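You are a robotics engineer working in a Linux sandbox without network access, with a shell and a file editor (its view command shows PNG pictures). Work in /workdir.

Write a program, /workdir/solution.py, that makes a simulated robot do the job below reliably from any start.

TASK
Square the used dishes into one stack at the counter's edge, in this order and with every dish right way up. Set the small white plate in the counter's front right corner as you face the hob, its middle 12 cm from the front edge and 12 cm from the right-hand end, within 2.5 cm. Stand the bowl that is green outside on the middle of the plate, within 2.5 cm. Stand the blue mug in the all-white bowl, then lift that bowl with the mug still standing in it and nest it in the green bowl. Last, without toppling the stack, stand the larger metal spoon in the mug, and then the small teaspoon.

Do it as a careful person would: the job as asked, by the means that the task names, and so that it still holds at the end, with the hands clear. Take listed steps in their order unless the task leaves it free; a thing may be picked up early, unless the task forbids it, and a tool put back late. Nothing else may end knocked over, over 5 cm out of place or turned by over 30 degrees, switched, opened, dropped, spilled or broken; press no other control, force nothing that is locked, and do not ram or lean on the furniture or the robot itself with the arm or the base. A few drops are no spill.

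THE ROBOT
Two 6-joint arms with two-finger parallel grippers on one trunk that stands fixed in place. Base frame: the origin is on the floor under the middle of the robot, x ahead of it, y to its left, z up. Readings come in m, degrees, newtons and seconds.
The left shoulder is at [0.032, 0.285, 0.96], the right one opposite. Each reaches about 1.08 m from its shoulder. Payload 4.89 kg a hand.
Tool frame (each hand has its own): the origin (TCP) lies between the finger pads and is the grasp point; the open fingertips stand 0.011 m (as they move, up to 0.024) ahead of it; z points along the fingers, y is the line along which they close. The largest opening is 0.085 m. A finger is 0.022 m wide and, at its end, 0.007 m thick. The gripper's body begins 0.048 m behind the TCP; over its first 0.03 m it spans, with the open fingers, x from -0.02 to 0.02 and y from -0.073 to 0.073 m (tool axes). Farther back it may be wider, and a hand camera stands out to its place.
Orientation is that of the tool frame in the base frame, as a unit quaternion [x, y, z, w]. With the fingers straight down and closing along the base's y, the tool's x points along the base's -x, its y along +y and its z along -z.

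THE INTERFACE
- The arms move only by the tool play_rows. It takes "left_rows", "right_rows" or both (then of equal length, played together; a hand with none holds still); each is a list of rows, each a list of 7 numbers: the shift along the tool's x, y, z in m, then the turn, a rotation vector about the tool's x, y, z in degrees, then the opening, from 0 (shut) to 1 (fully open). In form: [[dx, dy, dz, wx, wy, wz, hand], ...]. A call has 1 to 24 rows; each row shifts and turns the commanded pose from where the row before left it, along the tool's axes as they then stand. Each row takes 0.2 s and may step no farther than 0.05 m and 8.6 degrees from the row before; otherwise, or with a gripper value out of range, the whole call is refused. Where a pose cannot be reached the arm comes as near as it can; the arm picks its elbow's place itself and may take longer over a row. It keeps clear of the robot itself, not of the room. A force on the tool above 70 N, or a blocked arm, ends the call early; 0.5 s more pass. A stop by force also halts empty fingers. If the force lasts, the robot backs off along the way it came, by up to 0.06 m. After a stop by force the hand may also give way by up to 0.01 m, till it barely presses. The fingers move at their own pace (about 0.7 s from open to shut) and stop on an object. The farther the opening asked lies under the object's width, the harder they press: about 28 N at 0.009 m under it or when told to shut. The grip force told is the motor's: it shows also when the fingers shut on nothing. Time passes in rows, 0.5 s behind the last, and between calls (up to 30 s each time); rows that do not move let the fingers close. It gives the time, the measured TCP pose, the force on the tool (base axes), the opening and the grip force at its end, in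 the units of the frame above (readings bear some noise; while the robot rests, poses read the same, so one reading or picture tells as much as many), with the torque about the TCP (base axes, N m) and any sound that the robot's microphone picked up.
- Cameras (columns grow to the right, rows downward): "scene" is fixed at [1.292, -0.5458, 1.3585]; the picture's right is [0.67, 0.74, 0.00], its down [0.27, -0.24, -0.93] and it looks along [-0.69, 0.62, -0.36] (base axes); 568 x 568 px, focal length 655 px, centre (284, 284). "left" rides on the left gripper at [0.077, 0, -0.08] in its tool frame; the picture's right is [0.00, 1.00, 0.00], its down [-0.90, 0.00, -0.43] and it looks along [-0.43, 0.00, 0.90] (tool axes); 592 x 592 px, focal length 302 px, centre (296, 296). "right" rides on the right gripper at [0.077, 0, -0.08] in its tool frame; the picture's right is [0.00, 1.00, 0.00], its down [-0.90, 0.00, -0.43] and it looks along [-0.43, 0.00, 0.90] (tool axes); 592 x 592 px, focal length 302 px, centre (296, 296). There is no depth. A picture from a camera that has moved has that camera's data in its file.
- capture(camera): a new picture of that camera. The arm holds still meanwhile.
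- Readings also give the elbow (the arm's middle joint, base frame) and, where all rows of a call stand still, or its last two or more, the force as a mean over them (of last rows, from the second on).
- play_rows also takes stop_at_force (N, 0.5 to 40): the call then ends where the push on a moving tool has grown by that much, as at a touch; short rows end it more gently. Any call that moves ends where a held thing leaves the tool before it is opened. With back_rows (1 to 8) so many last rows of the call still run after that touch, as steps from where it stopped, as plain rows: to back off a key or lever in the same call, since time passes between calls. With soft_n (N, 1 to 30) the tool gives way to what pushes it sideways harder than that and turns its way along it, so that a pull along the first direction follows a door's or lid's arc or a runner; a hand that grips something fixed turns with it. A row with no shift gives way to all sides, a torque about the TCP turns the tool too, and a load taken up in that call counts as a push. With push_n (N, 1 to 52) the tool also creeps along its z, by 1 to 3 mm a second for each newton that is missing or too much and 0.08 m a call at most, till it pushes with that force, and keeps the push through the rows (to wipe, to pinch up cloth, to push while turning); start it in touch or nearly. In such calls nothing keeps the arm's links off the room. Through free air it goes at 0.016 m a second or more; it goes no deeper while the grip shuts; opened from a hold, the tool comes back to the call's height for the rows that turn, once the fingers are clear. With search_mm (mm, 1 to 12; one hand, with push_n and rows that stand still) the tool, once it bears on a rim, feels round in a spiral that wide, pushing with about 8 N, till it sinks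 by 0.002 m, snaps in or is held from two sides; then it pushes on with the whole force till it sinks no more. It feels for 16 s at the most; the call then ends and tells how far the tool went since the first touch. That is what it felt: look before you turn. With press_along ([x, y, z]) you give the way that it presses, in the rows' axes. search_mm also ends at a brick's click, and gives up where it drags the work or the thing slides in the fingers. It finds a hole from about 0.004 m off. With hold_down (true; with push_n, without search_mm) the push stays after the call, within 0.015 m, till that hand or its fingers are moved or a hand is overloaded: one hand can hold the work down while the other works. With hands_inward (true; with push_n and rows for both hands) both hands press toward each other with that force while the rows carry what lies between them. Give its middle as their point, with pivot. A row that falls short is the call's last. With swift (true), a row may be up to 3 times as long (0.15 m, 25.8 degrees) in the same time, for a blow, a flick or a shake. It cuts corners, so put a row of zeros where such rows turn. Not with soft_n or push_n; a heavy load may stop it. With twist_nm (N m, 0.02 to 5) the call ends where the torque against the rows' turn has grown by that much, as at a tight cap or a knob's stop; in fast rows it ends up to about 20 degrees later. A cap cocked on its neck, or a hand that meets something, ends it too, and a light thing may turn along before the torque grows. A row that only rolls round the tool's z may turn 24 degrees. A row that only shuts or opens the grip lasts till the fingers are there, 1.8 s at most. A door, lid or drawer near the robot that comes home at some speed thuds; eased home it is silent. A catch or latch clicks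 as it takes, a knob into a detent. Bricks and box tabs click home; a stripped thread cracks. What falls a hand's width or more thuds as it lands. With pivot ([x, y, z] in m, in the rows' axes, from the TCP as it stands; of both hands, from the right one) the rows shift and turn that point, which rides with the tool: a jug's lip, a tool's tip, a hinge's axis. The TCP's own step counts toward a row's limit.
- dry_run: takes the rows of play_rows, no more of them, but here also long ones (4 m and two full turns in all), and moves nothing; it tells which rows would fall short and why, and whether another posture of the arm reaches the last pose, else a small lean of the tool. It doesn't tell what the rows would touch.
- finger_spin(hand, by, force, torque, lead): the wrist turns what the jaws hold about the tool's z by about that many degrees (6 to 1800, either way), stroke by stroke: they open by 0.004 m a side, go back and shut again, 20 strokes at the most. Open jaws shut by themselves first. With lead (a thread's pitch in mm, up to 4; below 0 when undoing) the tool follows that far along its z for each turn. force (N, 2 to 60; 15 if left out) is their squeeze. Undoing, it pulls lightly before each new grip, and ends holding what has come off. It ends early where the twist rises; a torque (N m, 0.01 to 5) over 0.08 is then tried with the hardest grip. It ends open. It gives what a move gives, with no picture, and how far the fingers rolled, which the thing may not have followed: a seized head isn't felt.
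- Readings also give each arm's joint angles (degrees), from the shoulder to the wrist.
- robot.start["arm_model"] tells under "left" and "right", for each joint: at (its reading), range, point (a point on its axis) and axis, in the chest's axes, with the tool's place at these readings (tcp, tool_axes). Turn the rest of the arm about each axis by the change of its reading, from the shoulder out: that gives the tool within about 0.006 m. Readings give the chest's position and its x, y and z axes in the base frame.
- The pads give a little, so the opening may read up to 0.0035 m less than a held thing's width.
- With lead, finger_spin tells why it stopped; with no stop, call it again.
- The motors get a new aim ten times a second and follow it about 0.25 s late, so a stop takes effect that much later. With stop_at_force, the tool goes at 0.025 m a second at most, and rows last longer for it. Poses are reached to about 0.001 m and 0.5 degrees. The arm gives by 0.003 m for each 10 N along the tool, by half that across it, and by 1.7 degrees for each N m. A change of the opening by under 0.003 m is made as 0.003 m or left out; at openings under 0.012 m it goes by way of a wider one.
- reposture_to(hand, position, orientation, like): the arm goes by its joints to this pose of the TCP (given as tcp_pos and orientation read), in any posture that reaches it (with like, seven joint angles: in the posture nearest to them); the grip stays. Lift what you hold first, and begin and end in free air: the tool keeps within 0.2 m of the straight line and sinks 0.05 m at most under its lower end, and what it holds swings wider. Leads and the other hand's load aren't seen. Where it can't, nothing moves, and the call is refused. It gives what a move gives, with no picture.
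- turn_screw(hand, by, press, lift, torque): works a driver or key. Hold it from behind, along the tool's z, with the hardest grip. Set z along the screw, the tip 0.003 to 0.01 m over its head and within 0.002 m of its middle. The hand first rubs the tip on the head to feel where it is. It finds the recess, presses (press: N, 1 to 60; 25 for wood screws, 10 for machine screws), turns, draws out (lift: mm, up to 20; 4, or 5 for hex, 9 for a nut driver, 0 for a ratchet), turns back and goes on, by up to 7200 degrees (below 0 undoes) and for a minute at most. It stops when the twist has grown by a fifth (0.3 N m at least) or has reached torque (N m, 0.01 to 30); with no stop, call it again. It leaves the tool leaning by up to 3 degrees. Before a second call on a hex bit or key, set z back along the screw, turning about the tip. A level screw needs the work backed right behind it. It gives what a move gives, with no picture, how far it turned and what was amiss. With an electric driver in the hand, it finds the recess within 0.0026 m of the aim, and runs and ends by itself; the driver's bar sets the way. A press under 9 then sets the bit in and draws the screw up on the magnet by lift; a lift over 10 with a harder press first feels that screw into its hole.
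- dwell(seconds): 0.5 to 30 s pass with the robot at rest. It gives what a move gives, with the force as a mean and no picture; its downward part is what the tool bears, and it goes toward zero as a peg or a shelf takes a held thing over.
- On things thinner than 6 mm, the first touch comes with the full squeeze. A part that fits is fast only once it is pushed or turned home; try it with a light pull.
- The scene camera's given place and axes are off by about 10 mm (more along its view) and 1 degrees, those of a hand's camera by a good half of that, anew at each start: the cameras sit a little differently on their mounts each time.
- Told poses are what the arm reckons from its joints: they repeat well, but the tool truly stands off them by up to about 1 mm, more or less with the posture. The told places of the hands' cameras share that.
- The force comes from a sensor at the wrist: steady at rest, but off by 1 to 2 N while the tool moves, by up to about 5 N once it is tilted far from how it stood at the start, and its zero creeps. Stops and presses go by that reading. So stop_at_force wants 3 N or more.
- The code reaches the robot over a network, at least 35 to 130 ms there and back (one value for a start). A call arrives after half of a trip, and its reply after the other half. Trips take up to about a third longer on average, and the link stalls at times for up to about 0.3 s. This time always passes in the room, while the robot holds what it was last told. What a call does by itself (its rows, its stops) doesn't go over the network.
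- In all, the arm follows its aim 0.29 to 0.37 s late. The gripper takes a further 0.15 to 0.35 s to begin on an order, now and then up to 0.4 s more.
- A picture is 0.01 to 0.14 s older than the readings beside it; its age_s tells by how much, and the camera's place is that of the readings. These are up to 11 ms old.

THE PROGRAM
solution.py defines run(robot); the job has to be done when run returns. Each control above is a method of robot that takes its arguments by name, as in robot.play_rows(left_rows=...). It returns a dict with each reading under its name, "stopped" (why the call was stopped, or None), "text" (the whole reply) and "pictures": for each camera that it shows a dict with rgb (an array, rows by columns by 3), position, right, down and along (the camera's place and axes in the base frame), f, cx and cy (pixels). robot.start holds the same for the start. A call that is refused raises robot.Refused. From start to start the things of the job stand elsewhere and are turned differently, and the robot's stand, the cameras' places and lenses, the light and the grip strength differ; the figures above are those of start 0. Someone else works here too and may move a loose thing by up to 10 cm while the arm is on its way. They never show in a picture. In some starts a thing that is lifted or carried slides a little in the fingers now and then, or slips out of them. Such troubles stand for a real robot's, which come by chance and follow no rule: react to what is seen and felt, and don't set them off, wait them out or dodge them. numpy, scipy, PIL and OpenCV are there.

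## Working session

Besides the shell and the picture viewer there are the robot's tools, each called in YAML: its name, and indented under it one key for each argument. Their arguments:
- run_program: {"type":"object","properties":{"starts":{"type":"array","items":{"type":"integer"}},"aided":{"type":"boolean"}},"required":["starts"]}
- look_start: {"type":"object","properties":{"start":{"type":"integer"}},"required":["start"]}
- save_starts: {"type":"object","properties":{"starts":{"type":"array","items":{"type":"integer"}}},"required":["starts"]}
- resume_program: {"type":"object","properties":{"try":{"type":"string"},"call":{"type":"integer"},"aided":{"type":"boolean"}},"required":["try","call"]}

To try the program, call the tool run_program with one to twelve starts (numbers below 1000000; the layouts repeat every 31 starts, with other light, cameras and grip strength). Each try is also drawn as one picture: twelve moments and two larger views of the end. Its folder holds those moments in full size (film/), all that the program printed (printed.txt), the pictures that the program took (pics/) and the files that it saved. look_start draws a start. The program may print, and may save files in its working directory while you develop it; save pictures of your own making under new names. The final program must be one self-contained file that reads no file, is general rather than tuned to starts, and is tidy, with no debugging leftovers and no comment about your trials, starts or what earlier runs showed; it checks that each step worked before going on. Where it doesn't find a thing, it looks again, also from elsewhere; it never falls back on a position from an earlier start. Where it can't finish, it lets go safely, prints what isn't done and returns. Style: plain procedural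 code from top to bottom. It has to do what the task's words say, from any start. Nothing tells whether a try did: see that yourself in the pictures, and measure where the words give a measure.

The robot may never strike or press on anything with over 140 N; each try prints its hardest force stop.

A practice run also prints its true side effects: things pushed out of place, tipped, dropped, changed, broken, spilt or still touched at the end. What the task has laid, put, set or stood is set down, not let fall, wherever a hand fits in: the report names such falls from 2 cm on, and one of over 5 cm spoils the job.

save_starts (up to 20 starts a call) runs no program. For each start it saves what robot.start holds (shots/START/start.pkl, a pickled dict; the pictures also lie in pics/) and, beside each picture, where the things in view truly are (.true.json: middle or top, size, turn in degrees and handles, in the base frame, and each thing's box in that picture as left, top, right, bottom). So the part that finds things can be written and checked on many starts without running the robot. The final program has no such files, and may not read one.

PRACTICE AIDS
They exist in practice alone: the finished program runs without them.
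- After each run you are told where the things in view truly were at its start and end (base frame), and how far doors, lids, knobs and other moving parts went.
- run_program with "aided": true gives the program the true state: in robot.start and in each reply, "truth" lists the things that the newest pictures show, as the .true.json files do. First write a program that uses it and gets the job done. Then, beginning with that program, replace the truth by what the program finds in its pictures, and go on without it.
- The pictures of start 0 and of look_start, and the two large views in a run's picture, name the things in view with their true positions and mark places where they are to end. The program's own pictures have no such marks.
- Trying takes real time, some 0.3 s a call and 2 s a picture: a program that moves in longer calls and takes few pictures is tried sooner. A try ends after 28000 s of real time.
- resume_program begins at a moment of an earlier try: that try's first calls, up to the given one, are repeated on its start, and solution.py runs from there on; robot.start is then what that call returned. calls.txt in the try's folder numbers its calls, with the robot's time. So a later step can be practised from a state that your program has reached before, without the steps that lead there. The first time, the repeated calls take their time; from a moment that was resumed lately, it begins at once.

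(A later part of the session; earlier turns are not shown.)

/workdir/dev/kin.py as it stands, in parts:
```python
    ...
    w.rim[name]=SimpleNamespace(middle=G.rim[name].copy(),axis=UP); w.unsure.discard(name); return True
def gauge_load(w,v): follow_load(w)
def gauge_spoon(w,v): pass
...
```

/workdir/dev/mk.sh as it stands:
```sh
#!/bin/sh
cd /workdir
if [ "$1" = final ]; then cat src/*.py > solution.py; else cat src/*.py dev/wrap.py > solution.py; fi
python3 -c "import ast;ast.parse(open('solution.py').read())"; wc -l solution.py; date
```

```bash
cd /workdir && cat src/e_dishes.py
```

```text
# ---------------------------------------------------------------- keeping track of the dishes

def survey(w):
    """Look over the counter with both hands; learn the cameras' mounts, the counter and the dishes."""
    tour = {'right': [(0.50, -0.22, 1.20, 0, 0), (0.56, -0.36, 1.16, 65, 10), (0.66, -0.25, 1.16, 0, -20),
                      (0.62, -0.10, 1.16, -65, 5), (0.72, -0.28, 1.16, 0, 15)],
            'left': [(0.52, 0.18, 1.20, 0, 0), (0.52, 0.36, 1.15, 65, 5), (0.60, 0.48, 1.14, 0, -20),
                     (0.54, 0.58, 1.16, -65, 10), (0.50, 0.45, 1.14, 0, 15)]}
    views = [make_view(hand, w.read['pictures'][hand], w.read[hand + '_grip_width']) for hand in HANDS]
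    slide(w, 'left', *rest_pose('left'), step=0.04)
    for shift in (0 * X, 0.05 * UP - 0.08 * X, 0.03 * (X - Y + UP)):
        for hand, stops in tour.items():
            for *place, yaw, pitch in stops:
                slide(w, hand, place + shift, tool(yaw, pitch), step=0.04)
                views.append(look(w, hand))
            slide(w, hand, *rest_pose(hand), step=0.04)
        counter = calibrate(views)
        corner = counter and find_corner([view for view in views if view.hand == 'right'], counter[0])
        if corner:
            break
    else:
        raise Trouble("the counter's corner is not to be seen")
    (w.top, w.mounts), (w.corner, w.inward, w.along) = counter, corner
    for name in (MUG, GREEN, WHITE, PLATE):
        middle = w.corner + 0.3 * w.inward + 0.5 * w.along + HEIGHT[name] * UP
        spot_dish(w, views[2:], name, middle, 0.7)


def unhidden(w, view, name, level):
    """The view without what the other dishes hide of a rim at this level, and without the plate's rim."""
    free = view.free.copy()
    for cover, rim in w.rim.items():
        above = min(HEIGHT[cover], rim.middle[2] - level)
        body = np.vstack([ring(cover, depth, 0.003) for depth in np.linspace(0, max(above, 0), 4)])
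        pixels = project(view, placed(body, np.r_[rim.middle, np.cross(UP, rim.axis)[:2]]))
        pixels = pixels[(pixels != -99).all(1)].clip(-3000, 3000)
        if cover == name or not len(pixels):
            continue
        outline = cv2.convexHull(pixels.astype(np.int32))
        if above > 0.01:
            cv2.fillConvexPoly(free, outline, 0)
        elif cover == PLATE:
            cv2.polylines(free, [outline], True, 0, 7)
    return SimpleNamespace(**{**vars(view), 'free': free})


def looks_like(w, views, name, rim):
    """Whether a rim belongs to this dish, by its outer colour or else by where the dishes were."""
    if name == PLATE:
        return True
    share = wall_share(views, name, rim.middle, is_blue if name == MUG else is_green)
    if share is not None:
        return share < 0.25 if name == WHITE else share > 0.35
    return name in w.rim and norm((rim.middle - w.rim[name].middle) * FLAT) < 0.12


def spot_dish(w, views, name, middle=None, span=0.13):
    """Find a dish where it was, or else near there on the same level; note it and tell whether it was found."""
    known = middle is None
    middle = w.rim[name].middle if known else middle
    views = [unhidden(w, view, name, middle[2]) for view in views]

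    def guesses():
        if known:
            yield middle
        if span:
            yield from rim_candidates(views, RADIUS[name], middle[2], middle, span)

    for guess in guesses():
        near = [view for view in views if norm((view.eye - guess) * FLAT) < max(2 * (view.eye - guess)[2], 0.3)]
        rim = fit_rim(near, name, guess, loose=0.003, tilt=4, least=50 if guess is middle else 70)
        unmoved = known and norm(rim.middle - middle) < 0.006
        if (rim.support > 0.5 and abs(rim.middle[2] - guess[2]) < 0.012
                and (unmoved or looks_like(w, near, name, rim))):
            rim.middle[2] = middle[2]
            if name == MUG:
                stayed = name in w.rim and norm(rim.middle - w.rim[name].middle) < 0.006
                w.mug_views = w.mug_views + near if stayed else near
                w.handle = handle_bearing(w.mug_views, rim.middle, w.handle)
            w.rim[name] = rim
            w.unsure.discard(name)
            return True
    return False


def lookouts(w, last):
    """Places to search: round the last known one from three sides, then all along the counter, anew each time."""
    row = [w.corner + depth * w.inward + run * w.along
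           for depth in (0.09, 0.25, 0.42) for run in np.arange(0.1 + 0.07 * (len(w.troubles) % 3), 1.3, 0.21)]
    if last is None:
        return row
    return [last] * 3 + sorted(row, key=lambda place: norm(place - last))


def search_dish(w, name):
    """Look for a dish with an empty hand, from one place after another."""
    last = w.rim[name].middle if name in w.rim else None
    level = w.top + HEIGHT[name]
    used = []
    for place in lookouts(w, last):
        view, yaw = look_at(w, place if place is last else place * FLAT + level * UP, 0.27, 18,
                            used if place is last else ())
        used.append(yaw)
        if view and (last is not None and spot_dish(w, [view], name, span=0)
                     or BASE_OF.get(name) in w.rim and spot_dish(w, [view], name, seat(w, name), 0.04)
                     or spot_dish(w, [view], name, place * FLAT + level * UP, 0.2)):
            return
    raise Trouble(f'the {name} is nowhere to be seen')


def follow_load(w):
    """Bring the record of the carried dishes up to date with the hand."""
    pos, rot = tcp(w, w.busy)
    for name, middle in w.load.rims.items():
        w.rim[name] = SimpleNamespace(middle=pos + rot @ middle, axis=UP)
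    if MUG in w.load.rims:
        w.handle = bearing(rot @ w.load.handle)


def note_load(w, name):
    """Record how a dish, what it bears and a helping hand sit in the working hand, and the room that is needed."""
    pos, rot = tcp(w, w.busy)
    second = w.helper and (rot.T @ (tcp(w, w.helper)[0] - pos), rot.T @ tcp(w, w.helper)[1])
    rims = {dish: rot.T @ (w.rim[dish].middle - pos) for dish in CARRIED[name]}
    parts = [[*rims[name], RADIUS[name], HEIGHT[name] + 0.01 * (name != MUG)]]
    handle = rot.T @ heading(w.handle)
    if name == MUG:
        parts.append([*(rims[name] + 0.06 * handle), 0.018, 0.08])
    w.load = SimpleNamespace(name=name, skip=tuple(rims), rims=rims, handle=handle, parts=np.array(parts),
                             second=second)


def settle(w, level):
    """Note that the load now stands upright with its rim at a level, and is to be looked at."""
    sink = w.rim[w.load.name].middle[2] - level
    for name in w.load.skip:
        w.rim[name] = SimpleNamespace(middle=w.rim[name].middle - sink * UP, axis=UP)
    w.unsure.update(w.load.skip)


def lose_load(w):
    """The load has left the hand: it is to be looked for below, on the counter or, for a spoon, in the mug."""
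    name, (pos, rot) = w.load.name, tcp(w, w.busy)
    if name in RADIUS:
        follow_load(w)
        settle(w, w.top + HEIGHT[name])
    else:
        w.spoon_place[name] = pos * FLAT + w.top * UP
        if norm((pos + rot @ w.load.tip - w.rim[MUG].middle) * FLAT) < RADIUS[MUG]:
            w.standing[name] = bearing(rot[:, 2])
            w.unsure.add(name)
    w.load = w.attempt = None


# ---------------------------------------------------------------- moving the dishes

BASE_OF = {GREEN: PLATE, MUG: WHITE, WHITE: GREEN}
CARRIED = {PLATE: (PLATE,), GREEN: (GREEN,), MUG: (MUG,), WHITE: (WHITE, MUG)}
# How far a dish's rim stands above that of the dish under it.
RISE = {GREEN: 0.054, MUG: 0.0405, WHITE: 0.025}
# Rim grips: the radius, the fingers' inward tilt and how deep they reach.
RIM_GRIP = {GREEN: (0.0725, 20, 0.02), MUG: (0.0365, 0, 0.028), WHITE: (0.0728, 21, 0.019)}
DISH_OPENING = {PLATE: 0.19, GREEN: 0.32, MUG: 0.3, WHITE: 0.25}
# The angles by which a dish may be turned on its way.
SPINS = np.arange(-120, 121, 15)


def seat(w, name, handle=0):
    """Where a dish's rim belongs. The mug stands a little off the middle, to leave room for its handle."""
    if name == PLATE:
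        return w.corner + 0.12 * (w.inward + w.along) + HEIGHT[PLATE] * UP
    return w.rim[BASE_OF[name]].middle + RISE[name] * UP - (name == MUG) * 0.0065 * heading(handle)


def in_place(w, name, slack=0.014):
    off = w.rim[name].middle - seat(w, name, w.handle)
    return norm(off * FLAT) < slack + 0.008 * (name == MUG) and abs(off[2]) < 0.005


def dish_grips(w, name):
    """Ways to take a dish: the TCP from the middle of its rim, tool axes, the way in, and a penalty."""
    grips = []
    for angle, side in itertools.product(range(-180, 180, 10), (1, -1)):
        out = heading(angle)
        if name == PLATE:
            rot = tool(angle + 180, 60, 90 * side)
            under = 0.0912 * out + (0.0023 - HEIGHT[PLATE]) * UP
            grips.append((under - rot @ [0, -0.015 * np.sign(rot[2, 1]), FINGERTIP], rot, -0.04 * out, 0))
            continue
        radius, tilt, depth = RIM_GRIP[name]
        from_handle = abs(wrap(angle - w.handle))
        penalty = 0
        if name == MUG and from_handle < 65:
            continue
        if name == WHITE:
            crowding = (w.rim[MUG].middle - w.rim[WHITE].middle) @ out
            penalty = max(crowding, 0) * 120 + 5 * (from_handle < 55)
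        for lean in range(-45, 46, 15) if name == MUG else (0,):
            rot = tool(angle + 180, tilt, 90 * side) @ turn(Y, lean)
            grips.append((radius * out + (depth - FINGERTIP) * rot[:, 2], rot, 0.045 * rot[:, 2],
                          penalty + abs(lean) / 60))
    return [np.array(column) for column in zip(*grips)]


def shunned(w, name, hand, axes):
    """A penalty for tool axes like those with which this step has come to grief."""
    failed = [rot for *step, rot in w.mishaps if step == [name, hand]]
    return sum(0.4 * (np.einsum('ij,nij->n', rot, axes) > 2.85) for rot in failed)


def grip_costs(w, name, hand, grips):
    """How awkward each grip is for a hand, from taking a dish to setting it on its seat, for each of the SPINS."""
    offsets, axes, ways, penalty = grips
    skip = CARRIED[name] + ((GREEN,) if name == WHITE else ())
    middle, target = w.rim[name].middle, seat(w, name, w.handle)
    cost, angles = strain(w, hand, middle + offsets, axes, CARRIED[name])
    cost += strain(w, hand, middle + offsets - ways + 0.07 * UP, axes, CARRIED[name])[0] / 2
    cost += penalty + shunned(w, name, hand, axes)
    costs = []
    for spin in SPINS:
        spun = turn(UP, spin)
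        places = target + offsets @ spun.T
        low, ends = strain(w, hand, places, spun @ axes, skip)
        high = strain(w, hand, places - ways @ spun.T + 0.08 * UP, spun @ axes, skip)[0]
        unwound = np.abs((ends - angles)[:, 5]) < abs(spin) + 110
        costs.append(np.where(unwound, cost + low + high / 2 + abs(spin) / 200, np.inf))
    return np.array(costs) + 0.1 * (hand != w.busy)


def cheapest(costs):
    """The indices of the least finite costs, the least first."""
    order = np.argsort(costs, None)[:min(np.isfinite(costs).sum(), 60)]
    return list(zip(*np.unravel_index(order, costs.shape)))


def plan_dish(w, name):
    """The least awkward way to take a dish and to set it on its seat, turned if that helps.

    The bowl with the mug may pry one hand open, so it is taken from the left and the right if both hands
    reach it. For that the mug's handle is best turned to the front or the back.
    """
    offsets, axes, ways, _ = grips = dish_grips(w, name)
    costs = np.array([grip_costs(w, name, hand, grips) for hand in HANDS])
    if name == MUG:
        costs += heading(w.handle + SPINS)[:, 1:2] ** 4
    choices = [(SPINS[spin], {HANDS[hand]: k}) for hand, spin, k in cheapest(costs)]
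    if name == WHITE:
        sides = bearing(offsets)
        skew = 180 - np.abs(wrap(sides[:, None] - sides))
        leftward = heading(sides)[:, 1] + heading(sides + SPINS[:, None])[..., 1]
        pairs = (costs[0] - leftward / 4)[:, :, None] + (costs[1] + leftward / 4)[:, None]
        pairs += np.where(skew < 45, (skew / 40) ** 2, np.inf)
        choices[:0] = [(SPINS[spin], {'right': right, 'left': left}) for spin, left, right in cheapest(pairs)]
    for spin, choice in choices:
        grips = [SimpleNamespace(hand=hand, offset=offsets[k], rot=axes[k], way=ways[k])
                 for hand, k in choice.items()]
        lead, spun = grips[0], turn(UP, spin)
        second = grips[1:] and (lead.rot.T @ (grips[1].offset - lead.offset), lead.rot.T @ grips[1].rot)
        if route(w, lead.hand, w.rim[name].middle + lead.offset, lead.rot,
                 seat(w, name, w.handle) + spun @ lead.offset, spun @ lead.rot, second) is not None:
            return grips, spun
    raise Trouble(f'the {name} is out of reach')


def stays_put(w, name):
    """Look at a dish again; tell whether it stands and is turned as it was."""
    middle, handle = w.rim[name].middle, w.handle
    if not spot_dish(w, [look(w, w.busy)], name):
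        w.unsure.add(name)
        return False
    return norm(w.rim[name].middle - middle) < 0.01 and abs(wrap(w.handle - handle)) < 25


def take_dish(w, name):
    """Approach a dish, looking again on the way, and grip its rim; give the grips and the turn to its seat."""
    for _ in range(5):
        rest_helper(w)
        if name in w.unsure:
            search_dish(w, name)
        grips, spun = plan_dish(w, name)
        w.attempt = (name, grips[0].hand, grips[0].rot)
        for helper, grip in zip((None, 'left'), grips):
            w.helper, w.opening[grip.hand] = helper, DISH_OPENING[name]
            travel(w, grip.hand, w.rim[name].middle + grip.offset - grip.way + 0.07 * UP, grip.rot)
        if not stays_put(w, name):
            continue
        for grip in grips:
            if slide(w, grip.hand, w.rim[name].middle + grip.offset - grip.way, grip.rot, 0.005, touch=6):
                raise Trouble(f'something is in the way of the {name}')
        if stays_put(w, name):
            break
    else:
        raise Trouble(f'the {name} does not stay put')
    middle = w.rim[name].middle
    for grip in grips:
        slide(w, grip.hand, middle + grip.offset, grip.rot, 0.005, touch=7)
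        if norm(tcp(w, grip.hand)[0] - middle - grip.offset) > 0.004:
            raise Trouble(f'the fingers did not get round the rim of the {name}')
    set_fingers(w, 0)
    if not gripping(w):
        raise Trouble(f'the fingers missed the rim of the {name}')
    w.home = (middle, grips)
    note_load(w, name)
    return grips, spun


def gauge_load(w, view):
    """See how far a dish that hangs in one hand has slid in its fingers, and tell by what angle it droops.

    It is recorded as upright, for it rights itself about the pinch when it is set down.
    """
    follow_load(w)
    holding = [hand for hand in working(w) if w.read[hand + '_grip_width'] > 0.001]
    if len(holding) != 1:
        return 0
    name, held = w.load.name, w.rim[w.load.name].middle
    pos, rot = tcp(w, holding[0])
    pinch = pos + (FINGERTIP - 0.01) * rot[:, 2]
    view = unhidden(w, view, name, held[2])
    fits = [fit_rim([view], name, pinch + sag @ (held - pinch), loose=0.01, tilt=12, axis=sag @ UP, least=40,
                    pinches=pinch[None])
            for sag in (turn(np.cross(UP, held - pinch), angle) for angle in range(0, 36, 7))]
    rim = max(fits, key=lambda fit: fit.support)
    if rim.support < 0.5 or norm(rim.middle - held) > 0.06:
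        return 0
    droop = np.degrees(np.arctan2(norm(rim.axis * FLAT), rim.axis[2]))
    slid = pinch + turn(np.cross(rim.axis, UP), droop) @ (rim.middle - pinch) - held
    for dish in w.load.skip:
        w.rim[dish].middle = w.rim[dish].middle + slid
    note_load(w, name)
    w.load.parts[:, 4] += 0.1 * np.radians(droop)
    return droop


def place_for(w, rot, middle):
    """Where the tool with these axes holds the carried dish with its rim at a place."""
    return middle - rot @ w.load.rims[w.load.name]


def lower_dish(w, rot, middle):
    """Lower the carried dish till it rests with its rim about at a place; tell whether it got there."""
    name, pos = w.load.name, place_for(w, rot, middle)
    slide(w, w.busy, pos - (0 if name == PLATE else 0.008) * UP, rot, 0.004, touch=7 if name == WHITE else 5)
    follow_load(w)
    off = tcp(w, w.busy)[0] - pos
    return off[2] < (0.016 if w.helper else 0.01) and norm(off * FLAT) < 0.008


def let_go(w, grips, spun, level):
    """Leave the carried dish standing with its rim at a level, and draw the hands away."""
    name = w.load.name
    follow_load(w)
    settle(w, level)
    w.load = None
    set_fingers(w, DISH_OPENING[name])
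    for grip in grips:
        slide(w, grip.hand, tcp(w, grip.hand)[0] - spun @ grip.way)
        slide(w, grip.hand, tcp(w, grip.hand)[0] + 0.08 * UP, step=0.03)
    rest_helper(w)


def carry_over_seat(w, name, rot):
    """Carry a dish to just above its seat, checking the grip and the dish below; give the seat or None."""
    hand = w.busy
    if name == PLATE:
        travel(w, hand, place_for(w, rot, seat(w, name) + 0.035 * UP), rot)
        return seat(w, name)
    base, handle = BASE_OF[name], bearing(rot @ w.load.handle)
    for _ in range(4):
        above = seat(w, name, handle) * FLAT + (w.rim[base].middle[2] + HEIGHT[name] + 0.026) * UP
        if norm(above - w.rim[name].middle) > 0.03:
            travel(w, hand, place_for(w, rot, above), rot)
        slide(w, hand, place_for(w, rot, above), rot, 0.006)
        view = look(w, hand)
        gauge_load(w, view)
        if not spot_dish(w, [view], base):
            w.unsure.add(base)
            return None
        if base != WHITE and not in_place(w, base, 0.022):
            return None
        if norm((w.rim[name].middle - seat(w, name, handle)) * FLAT) < 0.004:
            break
    return seat(w, name, handle)


def stack_dish(w, name):
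    """Take a dish, set it on its seat and see where it has come to stand."""
    grips, spun = take_dish(w, name)
    hand, rot = w.busy, spun @ grips[0].rot
    slide(w, hand, tcp(w, hand)[0] + 0.025 * UP, step=0.008)
    if name == WHITE and not w.helper and gauge_load(w, look(w, hand)) > 14:
        raise Trouble(f'the {name} sags in the fingers')
    for _ in range(3):
        middle = carry_over_seat(w, name, rot)
        if middle is None:
            break
        if lower_dish(w, rot, middle):
            let_go(w, grips, spun, middle[2])
            view = look(w, hand)
            for dish in reversed(CARRIED[name]):
                spot_dish(w, [view], dish, span=0.05)
            return
    raise Trouble(f'the {name} did not go onto its seat')
```

```bash
cd /workdir && cat src/f_stand.py; cat dev/wrap.py; cat dev/sum.sh
```

```text
# ---------------------------------------------------------------- standing the spoons in the mug

# How far from the end of its handle a spoon is gripped.
SPOON_GRIP = {SPOON: 0.075, TEASPOON: 0.052}
SPOON_OPENING = 0.3
# Where the fingers pinch a spoon's handle, in tool axes.
PINCH = np.array([-0.003, 0, 0.015])
MUG_DEPTH = 0.09


def spoon_middle(name, fit):
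    return fit.end + LENGTH[name] / 2 * heading(fit.yaw)


def is_spoon(w, view, name, fit, least):
    """Whether a fit is good enough, lies on the counter clear of the stack, and is as grey as steel."""
    spine = fit.end + (SPOON_SHAPE * [1, 0, 1] * LENGTH[name]) @ turn(UP, fit.yaw).T
    pixels = project(view, spine[None])
    colours = sample(view.rgb, pixels)[seen(view, pixels)]
    middle = spoon_middle(name, fit)
    return (fit.score > least and len(colours) > 0
            and np.median(np.ptp(colours, axis=1) / (colours.max(1) + 20)) < 0.3
            and -0.04 < (middle - w.corner) @ w.inward < 0.5 and (middle - w.corner) @ w.along > -0.02
            and norm((middle - w.rim[PLATE].middle) * FLAT) > RADIUS[PLATE])


def search_spoon(w, name):
    """Look for a spoon from one place after another, and confirm it from close by.

    A poor likeness comes last. A spoon that may be hidden in the mug is only looked for round the stack.
    """
    last, used, likely = w.spoon_place.get(name), [], []
    places = lookouts(w, last)
    if last is None:
        places.sort(key=lambda place: norm(place - w.corner - 0.13 * w.inward - 0.88 * w.along))
    for place in places[:8] if w.maybe_hidden else places:
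        w.opening = dict.fromkeys(HANDS, 1.0)
        view, yaw = look_at(w, place, 0.3, 0, used if place is last else ())
        used.append(yaw)
        fit = view and spot_spoon(view, name, place, 0.2)
        if not fit or not is_spoon(w, view, name, fit, 0.45):
            continue
        middle = spoon_middle(name, fit)
        view = look_at(w, middle, 0.25, 5, [yaw])[0]
        fit = view and spot_spoon(view, name, middle, 0.12)
        if fit and is_spoon(w, view, name, fit, 0.52):
            if fit.score > 0.6 or any(norm(fit.end - former.end) < 0.01 for former in likely) and fit.score > 0.56:
                return fit
            likely.append(fit)
    return None if w.maybe_hidden else max(likely, key=lambda fit: fit.score, default=None)


def spoon_grip(w, name, fit, slant, skew):
    """The tool pose astride a lying spoon's handle, leaning back by slant, a fingertip's corner on the counter."""
    rot = tool(fit.yaw + 180 + skew, -slant)
    place = fit.end + (SPOON_GRIP[name] - 0.003) * heading(fit.yaw)
    return place - rot @ np.array([-0.011, 0, FINGERTIP]), rot


def plan_spoon(w, name, fit):
    """The hand, and the slant and skew of its tool, with which a spoon is taken most easily."""
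    options = list(itertools.product((35, 25, 15, 5), (0, 8, -8)))
    pos, rot = (np.array(part) for part in zip(*(spoon_grip(w, name, fit, *option) for option in options)))
    penalty = np.array([(35 - slant) / 10 + abs(skew) / 8 for slant, skew in options])
    costs = np.array([strain(w, hand, pos, rot)[0] + strain(w, hand, pos + 0.12 * UP, rot)[0] / 2 + penalty
                      + shunned(w, name, hand, rot) + 0.3 * (hand != w.busy) for hand in HANDS])
    plans = [(HANDS[hand], k) for hand, k in cheapest(costs)]
    if not plans:
        raise Trouble(f'the {name} is out of reach')
    direct = ((hand, k) for hand, k in plans if route(w, hand, *tcp(w, hand), pos[k] + 0.1 * UP, rot[k]))
    hand, k = next(direct, plans[0])
    return hand, options[k]


def rolled(name, points, roll):
    """Points of a spoon that has rolled about its handle at the place of the grip."""
    pivot = np.array([SPOON_GRIP[name], 0, 0.064 * LENGTH[name]])
    return pivot + (points - pivot) @ turn(X + 0.15 * UP, roll).T


def note_spoon(w, name, end, axes, roll=0):
    """Record how a spoon sits in the hand: the end of its handle and its axes before any roll, in tool axes."""
    spine = end + rolled(name, SPOON_SHAPE[[0, 6, 13, -1]] * [1, 0, 1] * LENGTH[name], roll) @ axes.T
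    sizes = np.array([[0.008, 0.004], [0.008, 0.004], [0.02, 0.016], [0.01, 0.004]])
    w.load = SimpleNamespace(name=name, skip=(name,), end=end, axes=axes, tip=spine[-1],
                             parts=np.hstack([spine, sizes]), second=None)


def take_spoon(w, name, fit):
    """Approach a spoon, looking at it again on the way down, and grip its handle."""
    for _ in range(6):
        if fit is None:
            raise Trouble(f'the {name} is nowhere to be seen')
        hand, option = plan_spoon(w, name, fit)
        w.opening[hand], w.attempt = SPOON_OPENING, (name, hand, spoon_grip(w, name, fit, *option)[1])
        for height in (0.1, 0.025):
            pos, rot = spoon_grip(w, name, fit, *option)
            if height > 0.05:
                travel(w, hand, pos + height * UP, rot)
            else:
                slide(w, hand, pos + height * UP, rot)
            view, before = look(w, hand), fit
            w.spoon_place[name] = spoon_middle(name, fit)
            fit = fit_spoon(view, name, fit.end, fit.yaw, 0.004)
            if not is_spoon(w, view, name, fit, 0.45) or norm(fit.end - before.end) > 0.008:
                fit = search_spoon(w, name)
                break
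        else:
            break
    else:
        raise Trouble(f'the {name} does not stay put')
    pos, rot = spoon_grip(w, name, fit, *option)
    slide(w, hand, pos + 0.008 * UP, rot, 0.005, touch=4)
    slide(w, hand, pos - 0.005 * UP, rot, 0.002, touch=3)
    off = tcp(w, hand)[0] - pos
    if off[2] > 0.004 or norm(off * FLAT) > 0.004:
        raise Trouble(f'the fingers did not get down beside the {name}')
    w.home = tcp(w, hand)
    set_fingers(w, 0)
    if not gripping(w):
        raise Trouble(f'the fingers missed the {name}')
    axes = tool(180, -option[0]).T
    note_spoon(w, name, np.array([-0.011, 0, FINGERTIP]) - (SPOON_GRIP[name] - 0.003) * axes[:, 0], axes)


def gauge_spoon(w, view):
    """See how far the held spoon has slid along, swung about the pinch and rolled.

    Its head mirrors the room, so its outline is told by an edge with nothing but calm outside it.
    If the fingers have closed further, it has rolled right over and shows its side.
    """
    load = w.load
    pos, rot = tcp(w, w.busy)
    points = spoon_outline(load.name)[0]
    head, rolls = points[points[:, 0] > 0.6 * LENGTH[load.name]], range(-35, 36, 7)
    if w.read[w.busy + '_grip_width'] < 0.005:
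        head, rolls = head * (X + UP) + 0.65 * np.minimum(head[:, 1:2], 0) * UP, (-90, 90)
    slid, swung = np.array(list(itertools.product(np.arange(-0.024, 0.0241, 0.001), range(-30, 31)))).T
    swings = Rotation.from_rotvec(np.radians(swung)[:, None] * Y).as_matrix()
    ends = PINCH + np.einsum('nij,nj->ni', swings, load.end - PINCH + slid[:, None] * load.axes[:, 0])
    axes = (rot @ swings @ load.axes).transpose(0, 2, 1)
    image, fits = np.log(view.rgb + 12), []
    for roll in rolls:
        pixels = project(view, (pos + ends @ rot.T)[:, None] + rolled(load.name, head, roll) @ axes)
        outward = unit(np.gradient(pixels, axis=1))[..., ::-1] * [1, -1]
        outward *= np.sign(np.sum(outward * (pixels - pixels.mean(1, keepdims=True))))
        for aside in np.arange(-3, 3.1, 1.5):
            across = [sample(image, pixels + [aside, 0] + out * outward) for out in (-1.3, 1.3, 3.5, 6, 9)]
            changes = np.abs(np.diff(across, axis=0)).mean(-1)
            score = (changes[0] / (changes.sum(0) + 0.03)).mean(1) - np.abs(swung) / 300 - np.abs(slid) * 4
            fits.append((score.max() - abs(roll) / 1000, score.argmax(), roll))
    _, best, roll = max(fits)
    note_spoon(w, load.name, ends[best], swings[best] @ load.axes, roll)


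def upright_pose(w, yaw, aside=0):
    """The tool pose that holds the spoon on the mug's floor, leaning away from the hand towards yaw.

    A first spoon is set near the middle, a second one near the wall, aside degrees round from yaw.
    """
    shaft = w.load.tip - PINCH
    out, lean = (0.017, 7) if w.standing else (-0.01, 12)
    mug = w.rim[MUG]
    rot = turn(np.cross(UP, heading(yaw)), lean) @ tool(yaw, np.degrees(np.arctan2(shaft[0], shaft[2])))
    rot = Rotation.from_rotvec(np.cross(UP, mug.axis)).as_matrix() @ rot
    return mug.middle - MUG_DEPTH * mug.axis + out * heading(yaw + aside) - rot @ w.load.tip, rot


def plan_upright(w):
    """The heading in which to bring the held spoon to the mug.

    The second spoon goes in 60 degrees round from the first, and the hand, being lower, shuns the mug's handle.
    """
    hand = w.busy
    yaws = np.arange(-180, 180, 10)
    pos, rot = (np.array(part) for part in zip(*(upright_pose(w, yaw) for yaw in yaws)))
    stations = (pos + (MUG_DEPTH + 0.025) * UP, pos - 0.08 * rot[..., 2])
    cost = strain(w, hand, pos, rot, RADIUS)[0] + sum(strain(w, hand, at, rot, RADIUS)[0] for at in stations) / 2
    second = cost + 2 * (np.abs(wrap(yaws + 180 - w.handle)) < 40)
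    if w.standing:
        cost = second + np.clip(np.abs(np.abs(wrap(yaws - w.standing[SPOON])) - 60) / 20, 0, 3) ** 2
    else:
        cost += np.minimum(np.roll(second, 6), np.roll(second, -6)).clip(0, 5)
        cost += np.abs(wrap(yaws - w.handle)) / 360
    for yaw in yaws[np.argsort(cost)][:np.isfinite(cost).sum()]:
        pos, rot = upright_pose(w, yaw)
        if route(w, hand, *tcp(w, hand), pos + (MUG_DEPTH + 0.025) * UP, rot) is not None:
            return yaw
    raise Trouble('the mug is out of reach')


def insert_spoon(w, yaw):
    """Lower the held spoon along the mug's axis to its floor; where it catches, try a little further round."""
    hand = w.busy
    pos, rot = upright_pose(w, yaw)
    travel(w, hand, pos + (MUG_DEPTH + 0.025) * UP, rot)
    for aside, slack in ((0, 0.017), (25, 0.02), (-25, 0.025), (0, 0.035)):
        view = look(w, hand)
        gauge_spoon(w, view)
        spot_dish(w, [view], MUG, span=0)
        pos, rot = upright_pose(w, yaw, aside)
        axis = w.rim[MUG].axis
        mouth = pos + (MUG_DEPTH + 0.02) * axis
        slide(w, hand, mouth, rot, 0.008)
        touched = (slide(w, hand, pos + 0.05 * axis, rot, 0.005, touch=3)
                   or slide(w, hand, pos - 0.015 * axis, rot, 0.003, touch=3))
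        if touched and norm(tcp(w, hand)[0] - pos) < slack:
            return
        slide(w, hand, mouth, rot, 0.008)
    raise Trouble(f'the {w.load.name} does not go into the mug')


def check_spoon(w, name):
    """Look into the mug, from another side if too few handles show, and note how the spoon leans there."""
    w.opening = dict.fromkeys(HANDS, 1.0)
    used, found = [], []
    for _ in range(3):
        view, yaw = look_at(w, w.rim[MUG].middle, 0.26, -8, used)
        used.append(yaw)
        if view and spot_dish(w, [view], MUG, span=0.04):
            found = max(found, spoon_handles(view, w.rim[MUG].middle), key=len)
            if len(found) >= len(w.standing):
                for dish in (WHITE, PLATE):
                    spot_dish(w, [view], dish, span=0)
                break
    w.unsure.discard(name)
    if len(found) < len(w.standing):
        del w.standing[name]
        w.maybe_hidden = bool(found)
        raise Trouble(f'the {name} is not seen in the mug')
    w.standing[name] = min(found, key=lambda lean: abs(wrap(lean - w.standing[name])))


def stand_spoon(w, name):
    """Take a spoon and stand it head down in the mug."""
    fit = search_spoon(w, name)
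    if fit is None and w.maybe_hidden:
        print(f'The {name} went into the mug and is not on the counter: the other spoon hides its handle.')
        w.standing[name] = w.standing[SPOON]
        return
    take_spoon(w, name, fit)
    slide(w, w.busy, tcp(w, w.busy)[0] + 0.025 * UP, step=0.008)
    yaw = plan_upright(w)
    insert_spoon(w, yaw)
    w.load, w.maybe_hidden = None, False
    w.standing[name], w.spoon_place[name] = yaw, w.rim[MUG].middle * FLAT + w.top * UP
    w.unsure.add(name)
    set_fingers(w, 0.22)
    back_off(w, 0.09)


# ---------------------------------------------------------------- the job

STEPS = {PLATE: 'the plate in the corner', GREEN: 'the green bowl on the plate', MUG: 'the mug in the white bowl',
         WHITE: 'the white bowl in the green bowl', SPOON: 'the large spoon in the mug',
         TEASPOON: 'the teaspoon in the mug'}


def bearers(w):
    """The dishes on which the next one stands."""
    return {base for name, base in BASE_OF.items() if in_place(w, name, 0.022)}


def open_steps(w):
    """The steps that are not done, in their order. A dish that already bears another is given more slack."""
    if len(w.rim) < len(RADIUS):
        return list(STEPS)
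    done = [name for name in RADIUS if in_place(w, name, 0.022 if name in bearers(w) else 0.014)]
    return [name for name in STEPS if name not in done + list(w.standing) or name in w.unsure]


def set_back(w):
    """Set down what is still held where it was taken from, and free the hands."""
    hand = w.busy
    if w.load and w.load.name in RADIUS:
        middle, grips = w.home
        travel(w, hand, place_for(w, grips[0].rot, middle + 0.03 * UP), grips[0].rot)
        lower_dish(w, grips[0].rot, middle)
        let_go(w, grips, np.eye(3), middle[2])
    elif hand:
        if w.load:
            pos, rot = w.home
            travel(w, hand, pos + 0.03 * UP, rot)
            slide(w, hand, pos, rot, 0.003, touch=3)
            w.load = None
        set_fingers(w, max(w.opening[hand], 0.22))
        back_off(w)
        rest_helper(w)


def set_down(w):
    """Lower what is still held straight down till it rests, and let it go."""
    if w.load:
        slide(w, w.busy, tcp(w, w.busy)[0] * FLAT + (w.top + 0.02) * UP, step=0.005, touch=4)
        w.load = None
        set_fingers(w, 0.25)
        back_off(w)


def work(w):
    """Do the open steps in their order, and after a mishap begin afresh with the first that is open.

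    A dish is not taken up again once something stands on it, but for the white bowl with the mug.
    Tells whether the work came to its end, not to a halt in the middle of a step.
    """
    shaken = False
    for _ in range(len(STEPS) + 15):
        try:
            if shaken:
                set_back(w)
            shaken = False
            for name in (MUG, WHITE, GREEN, PLATE, SPOON, TEASPOON):
                if name in w.unsure:
                    (search_dish if name in RADIUS else check_spoon)(w, name)
            burdened = RADIUS if w.standing else bearers(w) - {WHITE}
            todo = [name for name in open_steps(w) if name not in burdened]
            if not todo:
                return True
            (stack_dish if todo[0] in RADIUS else stand_spoon)(w, todo[0])
        except (Trouble, w.robot.Refused) as trouble:
            w.troubles.append(str(trouble))
            print(f'Trouble: {trouble}.')
            if w.troubles.count(str(trouble)) > (9 if 'slipped' in str(trouble) else 4):
                break
            w.mishaps += [w.attempt] if w.attempt else []
            w.attempt, shaken = None, True
    return False


def run(robot):
    w = SimpleNamespace(
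        robot=robot, read=robot.start, opening=dict.fromkeys(HANDS, 1.0), mounts=dict.fromkeys(HANDS, np.zeros(6)),
        busy=None, helper=None, load=None, home=None, attempt=None, mishaps=[], troubles=[],
        rim={}, unsure=set(RADIUS), handle=0, mug_views=[], spoon_place={}, standing={}, maybe_hidden=False)
    try:
        survey(w)
    except (Trouble, robot.Refused) as trouble:
        print(f'Trouble: {trouble}.')
    else:
        finishes = (rest,) if work(w) else (set_back, set_down, rest)
        for finish in finishes:
            try:
                finish(w)
            except (Trouble, robot.Refused) as trouble:
                print(f'Trouble while finishing: {trouble}.')
    if open_steps(w):
        print('Not done: ' + '; '.join(STEPS[name] for name in open_steps(w)) + '.')
    else:
        print('The stack stands in the corner with both spoons in the mug.')


# ======== development logging
import pickle as _pk, time as _time, traceback as _tb, builtins as _bi
_L=open('log.txt','w'); _T={}; _P={}; _REC=[]; _W=[]; _t0=_time.time()
np.set_printoptions(precision=1,suppress=True,linewidth=200)
_N={PLATE:'side plate',GREEN:'scrap bowl',WHITE:'cereal bowl',MUG:'mug',SPOON:'spoon',TEASPOON:'teaspoon'}
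_calls=[0]
def _log(*a): _bi.print('[%d]'%_calls[0],*a,file=_L,flush=True)
def print(*a): _log('PRINT',*a); _bi.print(*a)
def _true(n):
    t=_T.get(_N[n])
    if t is None: return None
    c=np.array(t['centre'],float)
    if n==MUG: c=c-0.019*heading(t['yaw'])
    if n in RADIUS: c[2]+=HEIGHT[n]/2
    return c
def _tt(n):
    t=_T.get(_N[n]); return '' if t is None else f"T(yaw {t['yaw']:.0f} tilt {t['tilt']})"
class _Robot:
    def __init__(s,r): s.r=r; s.start=r.start; s.Refused=r.Refused
    def play_rows(s,**k):
        x=s.r.play_rows(**k); _calls[0]+=1; 
        for h in HANDS:
          if h+'_rows' in k and (x['stopped'] or 'stop_at_force' in k or k[h+'_rows'][0][:6]==[0]*6 or (_W and _W[0].load)):
            _log('   .',h,'n%d'%len(k[h+'_rows']),x[h+'_tcp_pos'],'F',x[h+'_wrist_force'],'w',x[h+'_grip_width'],'gf',x[h+'_gripper_force'],(x['stopped'] or '')[8:90].replace('the force on the tool changed by as much as was asked','TOUCH'))
        return x
    def capture(s,**k):
        x=s.r.capture(**k); _calls[0]+=1
        _T.clear(); _T.update({t['name']:t for t in x.get('truth',[])})
        for n,t in _T.items():
            if n in _P and norm(np.array(t['centre'])-_P[n])>0.012 and n in _N.values() and not (_W[0].load and n in [_N[q] for q in _W[0].load.skip]): _log('MOVED',n,_P[n]*1000,'->',np.array(t['centre'])*1000,'tilt',t.get('tilt'))
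            if 'centre' in t: _P[n]=np.array(t['centre'])
        w=_W[0]; h=k['camera']
        _REC.append(dict(call=_calls[0],hand=h,pic={a:b for a,b in x['pictures'][h].items() if a!='rgb'},truth=dict(_T),read={a:b for a,b in w.read.items() if a.startswith(h)},
            w=_pk.loads(_pk.dumps({a:b for a,b in vars(w).items() if a not in('robot','read','mug_views','before')}))))
        return x
def _hook(name,after):
    f=globals()[name]
    def g(*a,**k):
        r=f(*a,**k)
        try: after(r,*a,**k)
        except Exception: _log('hookerr',_tb.format_exc()[-300:])
        return r
    globals()[name]=g
def _err(n,m):
    c=_true(n); return '' if c is None else 'err'+str((m-c)*1000)
def _tilt(a): return round(float(np.degrees(np.arccos(min(1,a[2])))),1)
_F=[]
_hook('fit_rim',lambda r,*a,**k:_F.append(round(float(r.support),2)))
def _sd(r,w,views,name,*a,**k):
    rim=w.rim.get(name); _log('spot',name,r,'sup',_F[:],*((rim.middle*1000,'tilt',_tilt(rim.axis),_err(name,rim.middle),_tt(name)) if rim else ()),'handle %.0f'%w.handle if name==MUG else ''); _F.clear()
_hook('spot_dish',_sd)
def _gl(r,w,v):
    n=w.load.name; _log('gauge',n,'sup',_F[:],w.load.rims[n]*1000,'droop %.1f'%r,_err(n,w.rim[n].middle),_tt(n)); _F.clear()
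_hook('gauge_load',_gl)
_hook('plan_dish',lambda r,w,n:_log('PLAN',n,[(g.hand,round(bearing(g.offset)),round(bearing(g.rot[:,0]))) for g in r[0]],'spin %.0f'%bearing(r[1][:,0]),'handle %.0f'%w.handle))
_hook('plan_spoon',lambda r,w,n,f:_log('PLAN',n,r))
_hook('plan_upright',lambda r,w:_log('PLAN upright',r))
_hook('calibrate',lambda r,v:_log('calib',r and (r[0],r[1]['left']*1000,r[1]['right']*1000)))
_hook('find_corner',lambda r,*a:_log('corner',r and (r[0]*1000,bearing(r[1]))))
def _is(r,w,views,n,f,least):
    c=_true(n); _log('spoon',n,r,'score %.2f'%f.score,f.end*1000,'yaw %.0f'%f.yaw,'' if c is None else (f.end+LENGTH[n]/2*heading(f.yaw)-c)[:2]*1000,_tt(n))
_hook('is_spoon',_is)
def _gs(r,w,v):
    p,R=tcp(w,w.busy); c=_true(w.load.name); m=w.load.end+w.load.axes@np.array([0.5,0,0.048])*LENGTH[w.load.name]
    _log('gauge',w.load.name,'tip',w.load.tip*1000,'mid',m*1000,'true',None if c is None else R.T@(c-p)*1000,_tt(w.load.name))
_hook('gauge_spoon',_gs)
_hook('spoon_handles',lambda r,*a:_log('handles',[int(x) for x in r],_tt(SPOON),_tt(TEASPOON),_tt(MUG)))
def _ro(r,w,hand,p0,r0,pos,rot,*a):
    if r is None: _log('route none',hand,pos*1000)
    elif w.load: _log('route',hand,'zmax %.3f'%r[0][:,2].max(),'zmed %.3f'%np.median(r[0][:,2]),'n',len(r[0]))
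_hook('route',_ro)
_s0=survey
def survey(w):
    _W.append(w)
    if '_RESUME' not in globals(): return _s0(w)
    import base64
    vars(w).update(_pk.loads(base64.b64decode(_RESUME))); _calls[0]=_RCALL
    w.read=w.robot.r.play_rows(left_rows=[[0]*6+[w.opening['left']]]); _calls[0]+=1; return True
_run=run
def run(robot):
    try: _run(_Robot(robot))
    except Exception:
        _log(_tb.format_exc()); raise
    finally:
        _log('real time %.0f'%(_time.time()-_t0)); _pk.dump(_REC,open('rec.pkl','wb'))
#!/bin/sh
# short digest of runs
for r in "$@"; do echo "== $r $(grep -m1 -o 'gf [1-4][0-9]\.' $r/log.txt) $(tail -1 $r/log.txt)"; grep "PRINT\|hookerr\|Traceback\|Error" $r/log.txt | cut -c1-120 | head -12; grep "gauge white" $r/log.txt | sed 's/sup \[[^]]*\]//' | cut -c1-110 | head -4;  grep "handles" $r/log.txt | cut -c1-130 | head -5; done
```

```bash
cd /workdir && sed -i 's/^def gauge_load(w,v): follow_load(w)$/def gauge_load(w,v): follow_load(w); return 0/' dev/kin.py && sh dev/mk.sh && timeout 560 python3 dev/kin.py 0 20 2>&1 | tail -25
```

```text
1603 solution.py
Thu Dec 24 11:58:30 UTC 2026
5 rows 1160 bad 1 4s ['p:l170/-15', 'g:l150/0', 'm:r-140/15', 'w:r-100l90/0'] [('left', 173, -30), ('left', 113, -90)] [] 0 
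```

run_program:
  starts: [50,42,46,62,63,64]
  aided: true

```text
start 50: the program ran to its end; ended at 356 s after 143 calls; force stops 0; side effects: none; picture: runs/034_start50/film.png
truly, at the start (base frame, m): side plate middle [0.535, -0.02, 0.92], turned -90.0 degrees; counter front strip top [0.535, 0.7, 0.91], turned -90.0 degrees; scrap bowl middle [0.7, 0.14, 0.944], turned -90.0 degrees; mug middle [0.732, -0.332, 0.957], turned 176.0 degrees; cereal bowl middle [0.515, 0.2, 0.944], turned -90.0 degrees; spoon middle [0.449, 0.582, 0.919], turned -83.0 degrees; teaspoon middle [0.655, 0.522, 0.917], turned 78.0 degrees
truly, at the end (base frame, m): side plate middle [0.52, -0.27, 0.92], turned -90.0 degrees; counter front strip top [0.535, 0.7, 0.91], turned -90.0 degrees; scrap bowl middle [0.52, -0.269, 0.95], turned -90.0 degrees; mug middle [0.507, -0.265, 1.0], turned 172.0 degrees; cereal bowl middle [0.52, -0.266, 0.975], turned -90.0 degrees; spoon middle [0.517, -0.293, 1.034], turned 73.0 degrees; teaspoon middle [0.547, -0.292, 1.025], turned 144.0 degrees
truly, parts that move: front right knob turns from 0 (shut) to 240 (open) degrees: 0 at the start, 0 to 0 on the way, 0 at the end; top utensil unit drawer slides from 0 (shut) to 475 (open) mm: 0 at the start, 0 to 0 on the way, 0 at the end; back right knob turns from 0 (shut) to 240 (open) degrees: 0 at the start, 0 to 0 on the way, 0 at the end; oven temperature dial turns from 0 (shut) to 260 (open) degrees: 0 at the start, 0 to 0 on the way, 0 at the end; warming knob turns from 0 (shut) to 240 (open) degrees: 0 at the start, 0 to 0 on the way, 0 at the end; back left knob turns from 0 (shut) to 240 (open) degrees: 0 at the start, 0 to 0 on the way, 0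 at the end; oven mode dial turns from 0 (shut) to 270 (open) degrees: 0 at the start, 0 to 0 on the way, 0 at the end; oven door turns from 0 (shut) to 88 (open) degrees: -0 at the start, -0 to -0 on the way, -0 at the end
The stack stands in the corner with both spoons in the mug.

start 42: the program ran to its end; ended at 380 s after 159 calls; force stops 0; side effects: none; picture: runs/034_start42/film.png
truly, at the start (base frame, m): side plate middle [0.51, -0.167, 0.92], turned 86.0 degrees; counter front strip top [0.535, 0.65, 0.91], turned -90.0 degrees; scrap bowl middle [0.7, 0.09, 0.944], turned -90.0 degrees; mug middle [0.701, -0.317, 0.957], turned -101.0 degrees; cereal bowl middle [0.491, 0.108, 0.944], turned 19.0 degrees; spoon middle [0.575, 0.545, 0.919], turned -138.0 degrees; teaspoon middle [0.507, 0.309, 0.917], turned 80.0 degrees; front right knob middle [0.71, 0.35, 0.93], turned to 0.0 degrees (shut 0.0, open 240.0)
truly, at the end (base frame, m): side plate middle [0.52, -0.322, 0.92], turned 87.0 degrees; counter front strip top [0.535, 0.65, 0.91], turned -90.0 degrees; scrap bowl middle [0.518, -0.32, 0.95], turned -92.0 degrees; mug middle [0.512, -0.33, 1.001], turned -145.0 degrees; cereal bowl middle [0.521, -0.32, 0.975], turned 20.0 degrees; spoon middle [0.532, -0.356, 1.036], turned 101.0 degrees; teaspoon middle [0.556, -0.338, 1.024], turned 135.0 degrees; back left knob middle [0.71, 0.84, 0.93], turned to 0.0 degrees (shut 0.0, open 240.0)
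truly, parts that move: front right knob turns from 0 (shut) to 240 (open) degrees: 0 at the start, 0 to 0 on the way, 0 at the end; back left knob turns from 0 (shut) to 240 (open) degrees: 0 at the start, 0 to 0 on the way, 0 at the end; back right knob turns from 0 (shut) to 240 (open) degrees: 0 at the start, 0 to 0 on the way, 0 at the end; top utensil unit drawer slides from 0 (shut) to 475 (open) mm: 0 at the start, 0 to 0 on the way, 0 at the end; oven temperature dial turns from 0 (shut) to 260 (open) degrees: 0 at the start, 0 to 0 on the way, 0 at the end; warming knob turns from 0 (shut) to 240 (open) degrees: 0 at the start, 0 to 0 on the way, 0 at the end; second utensil unit drawer slides from 0 (shut) to 475 (open) mm: 0 at the start, 0 to 0 on the way, 0 at the end; oven mode dial turns from 0 (shut) to 270 (open) degrees: 0 at the start, 0 to 0 on the way, 0 at the end
Trouble: the teaspoon slipped out of the fingers.
The stack stands in the corner with both spoons in the mug.

start 46: the program ran to its end; ended at 372 s after 148 calls; force stops 0; side effects: none; picture: runs/034_start46/film.png
truly, at the start (base frame, m): side plate middle [0.523, -0.052, 0.92], turned 2.0 degrees; counter front strip top [0.535, 0.7, 0.91], turned -90.0 degrees; scrap bowl middle [0.685, 0.208, 0.944], turned -3.0 degrees; mug middle [0.696, -0.231, 0.957], turned 178.0 degrees; cereal bowl middle [0.515, 0.2, 0.944], turned -90.0 degrees; spoon middle [0.536, 0.603, 0.919], turned -116.0 degrees; teaspoon middle [0.508, 0.337, 0.917], turned 9.0 degrees; front right knob middle [0.71, 0.4, 0.93], turned to 0.0 degrees (shut 0.0, open 240.0); back right knob middle [0.71, 0.51, 0.93], turned to 0.0 degrees (shut 0.0, open 240.0)
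truly, at the end (base frame, m): side plate middle [0.52, -0.276, 0.92], turned 2.0 degrees; teaspoon middle [0.506, -0.243, 1.025], turned -76.0 degrees; oven mode dial middle [0.393, 0.87, 0.816], turned to 0.0 degrees (shut 0.0, open 270.0)
truly, parts that move: front right knob turns from 0 (shut) to 240 (open) degrees: 0 at the start, 0 to 0 on the way, 0 at the end; back right knob turns from 0 (shut) to 240 (open) degrees: 0 at the start, 0 to 0 on the way, 0 at the end; oven mode dial turns from 0 (shut) to 270 (open) degrees: 0 at the start, 0 to 0 on the way, 0 at the end; top utensil unit drawer slides from 0 (shut) to 475 (open) mm: 0 at the start, 0 to 0 on the way, 0 at the end; oven temperature dial turns from 0 (shut) to 260 (open) degrees: 0 at the start, 0 to 0 on the way, 0 at the end; warming knob turns from 0 (shut) to 240 (open) degrees: 0 at the start, 0 to 0 on the way, 0 at the end; back left knob turns from 0 (shut) to 240 (open) degrees: 0 at the start, 0 to 0 on the way, 0 at the end; store cupboard door turns from 0 (shut) to 108 (open) degrees: 0 at the start, 0 to 0 on the way, 0 at the end
The stack stands in the corner with both spoons in the mug.

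start 62: the program ran to its end; ended at 396 s after 162 calls; force stops 0; side effects: none; picture: runs/034_start62/film.png
truly, at the start (base frame, m): side plate middle [0.532, -0.024, 0.92], turned -172.0 degrees; counter front strip top [0.585, 0.7, 0.91], turned -90.0 degrees; scrap bowl middle [0.75, 0.151, 0.944], turned 101.0 degrees; mug middle [0.886, -0.247, 0.957], turned -3.0 degrees; cereal bowl middle [0.565, 0.2, 0.944], turned -90.0 degrees; spoon middle [0.618, 0.637, 0.919], turned 148.0 degrees; teaspoon middle [0.546, 0.396, 0.917], turned 72.0 degrees
truly, at the end (base frame, m): side plate middle [0.573, -0.277, 0.92], turned -171.0 degrees; counter front strip top [0.585, 0.7, 0.91], turned -90.0 degrees; scrap bowl middle [0.573, -0.277, 0.95], turned 100.0 degrees; mug middle [0.585, -0.277, 1.001], turned -9.0 degrees; cereal bowl middle [0.574, -0.275, 0.975], turned -90.0 degrees; spoon middle [0.596, -0.279, 1.035], turned 169.0 degrees; teaspoon middle [0.583, -0.303, 1.028], turned 127.0 degrees
truly, parts that move: front right knob turns from 0 (shut) to 240 (open) degrees: 0 at the start, 0 to 0 on the way, 0 at the end; back right knob turns from 0 (shut) to 240 (open) degrees: 0 at the start, 0 to 0 on the way, 0 at the end; oven temperature dial turns from 0 (shut) to 260 (open) degrees: 0 at the start, 0 to 0 on the way, 0 at the end; warming knob turns from 0 (shut) to 240 (open) degrees: 0 at the start, 0 to 0 on the way, 0 at the end; back left knob turns from 0 (shut) to 240 (open) degrees: 0 at the start, 0 to 0 on the way, 0 at the end; top utensil unit drawer slides from 0 (shut) to 475 (open) mm: 0 at the start, 0 to 0 on the way, 0 at the end; store cupboard door turns from 0 (shut) to 108 (open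) degrees: 0 at the start, 0 to 0 on the way, 0 at the end; second utensil unit drawer slides from 0 (shut) to 475 (open) mm: 0 at the start, 0 to 0 on the way, 0 at the end
Trouble: the plate slipped out of the fingers.
The stack stands in the corner with both spoons in the mug.

start 63: the program ran to its end; ended at 348 s after 142 calls; force stops 0; side effects: none; picture: runs/034_start63/film.png
truly, at the start (base frame, m): side plate middle [0.533, -0.076, 0.92], turned -7.0 degrees; scrap bowl middle [0.684, 0.271, 0.944], turned -166.0 degrees; mug middle [0.762, -0.284, 0.957], turned -51.0 degrees; cereal bowl middle [0.504, 0.157, 0.944], turned 89.0 degrees; spoon middle [0.503, 0.548, 0.919], turned 178.0 degrees; teaspoon middle [0.542, 0.437, 0.917], turned 42.0 degrees
truly, at the end (base frame, m): side plate middle [0.522, -0.227, 0.92], turned -6.0 degrees; scrap bowl middle [0.523, -0.224, 0.95], turned -165.0 degrees; mug middle [0.536, -0.229, 1.002], turned -14.0 degrees; cereal bowl middle [0.525, -0.225, 0.975], turned 90.0 degrees; spoon middle [0.546, -0.231, 1.038], turned 163.0 degrees; teaspoon middle [0.53, -0.255, 1.028], turned 109.0 degrees
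truly, parts that move: warming knob turns from 0 (shut) to 240 (open) degrees: 0 at the start, 0 to 0 on the way, 0 at the end; oven temperature dial turns from 0 (shut) to 260 (open) degrees: 0 at the start, 0 to 0 on the way, 0 at the end; front right knob turns from 0 (shut) to 240 (open) degrees: 0 at the start, 0 to 0 on the way, 0 at the end; top utensil unit drawer slides from 0 (shut) to 475 (open) mm: 0 at the start, 0 to 0 on the way, 0 at the end; back right knob turns from 0 (shut) to 240 (open) degrees: 0 at the start, 0 to 0 on the way, 0 at the end; second utensil unit drawer slides from 0 (shut) to 475 (open) mm: 0 at the start, 0 to 0 on the way, 0 at the end
The stack stands in the corner with both spoons in the mug.

start 64: the program ran to its end; ended at 352 s after 143 calls; force stops 0; side effects: none; picture: runs/034_start64/film.png
truly, at the start (base frame, m): side plate middle [0.535, -0.07, 0.92], turned -90.0 degrees; counter front strip top [0.535, 0.65, 0.91], turned -90.0 degrees; scrap bowl middle [0.716, 0.149, 0.944], turned -176.0 degrees; mug middle [0.684, -0.395, 0.957], turned 73.0 degrees; cereal bowl middle [0.515, 0.15, 0.944], turned -90.0 degrees; spoon middle [0.496, 0.541, 0.919], turned 82.0 degrees; teaspoon middle [0.595, 0.437, 0.917], turned 111.0 degrees
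truly, at the end (base frame, m): side plate middle [0.524, -0.326, 0.92], turned -90.0 degrees; counter front strip top [0.535, 0.65, 0.91], turned -90.0 degrees; scrap bowl middle [0.523, -0.326, 0.95], turned -178.0 degrees; mug middle [0.534, -0.324, 1.001], turned 29.0 degrees; cereal bowl middle [0.523, -0.329, 0.975], turned -90.0 degrees; spoon middle [0.544, -0.338, 1.036], turned 163.0 degrees; teaspoon middle [0.521, -0.363, 1.027], turned 74.0 degrees; back left knob middle [0.71, 0.84, 0.93], turned to 0.0 degrees (shut 0.0, open 240.0)
truly, parts that move: back left knob turns from 0 (shut) to 240 (open) degrees: 0 at the start, 0 to 0 on the way, 0 at the end; front right knob turns from 0 (shut) to 240 (open) degrees: 0 at the start, 0 to 0 on the way, 0 at the end; back right knob turns from 0 (shut) to 240 (open) degrees: 0 at the start, 0 to 0 on the way, 0 at the end; top utensil unit drawer slides from 0 (shut) to 475 (open) mm: 0 at the start, 0 to 0 on the way, 0 at the end; oven temperature dial turns from 0 (shut) to 260 (open) degrees: 0 at the start, 0 to 0 on the way, 0 at the end; warming knob turns from 0 (shut) to 240 (open) degrees: 0 at the start, 0 to 0 on the way, 0 at the end; oven mode dial turns from 0 (shut) to 270 (open) degrees: 0 at the start, 0 to 0 on the way, 0 at the end
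The stack stands in the corner with both spoons in the mug.
```

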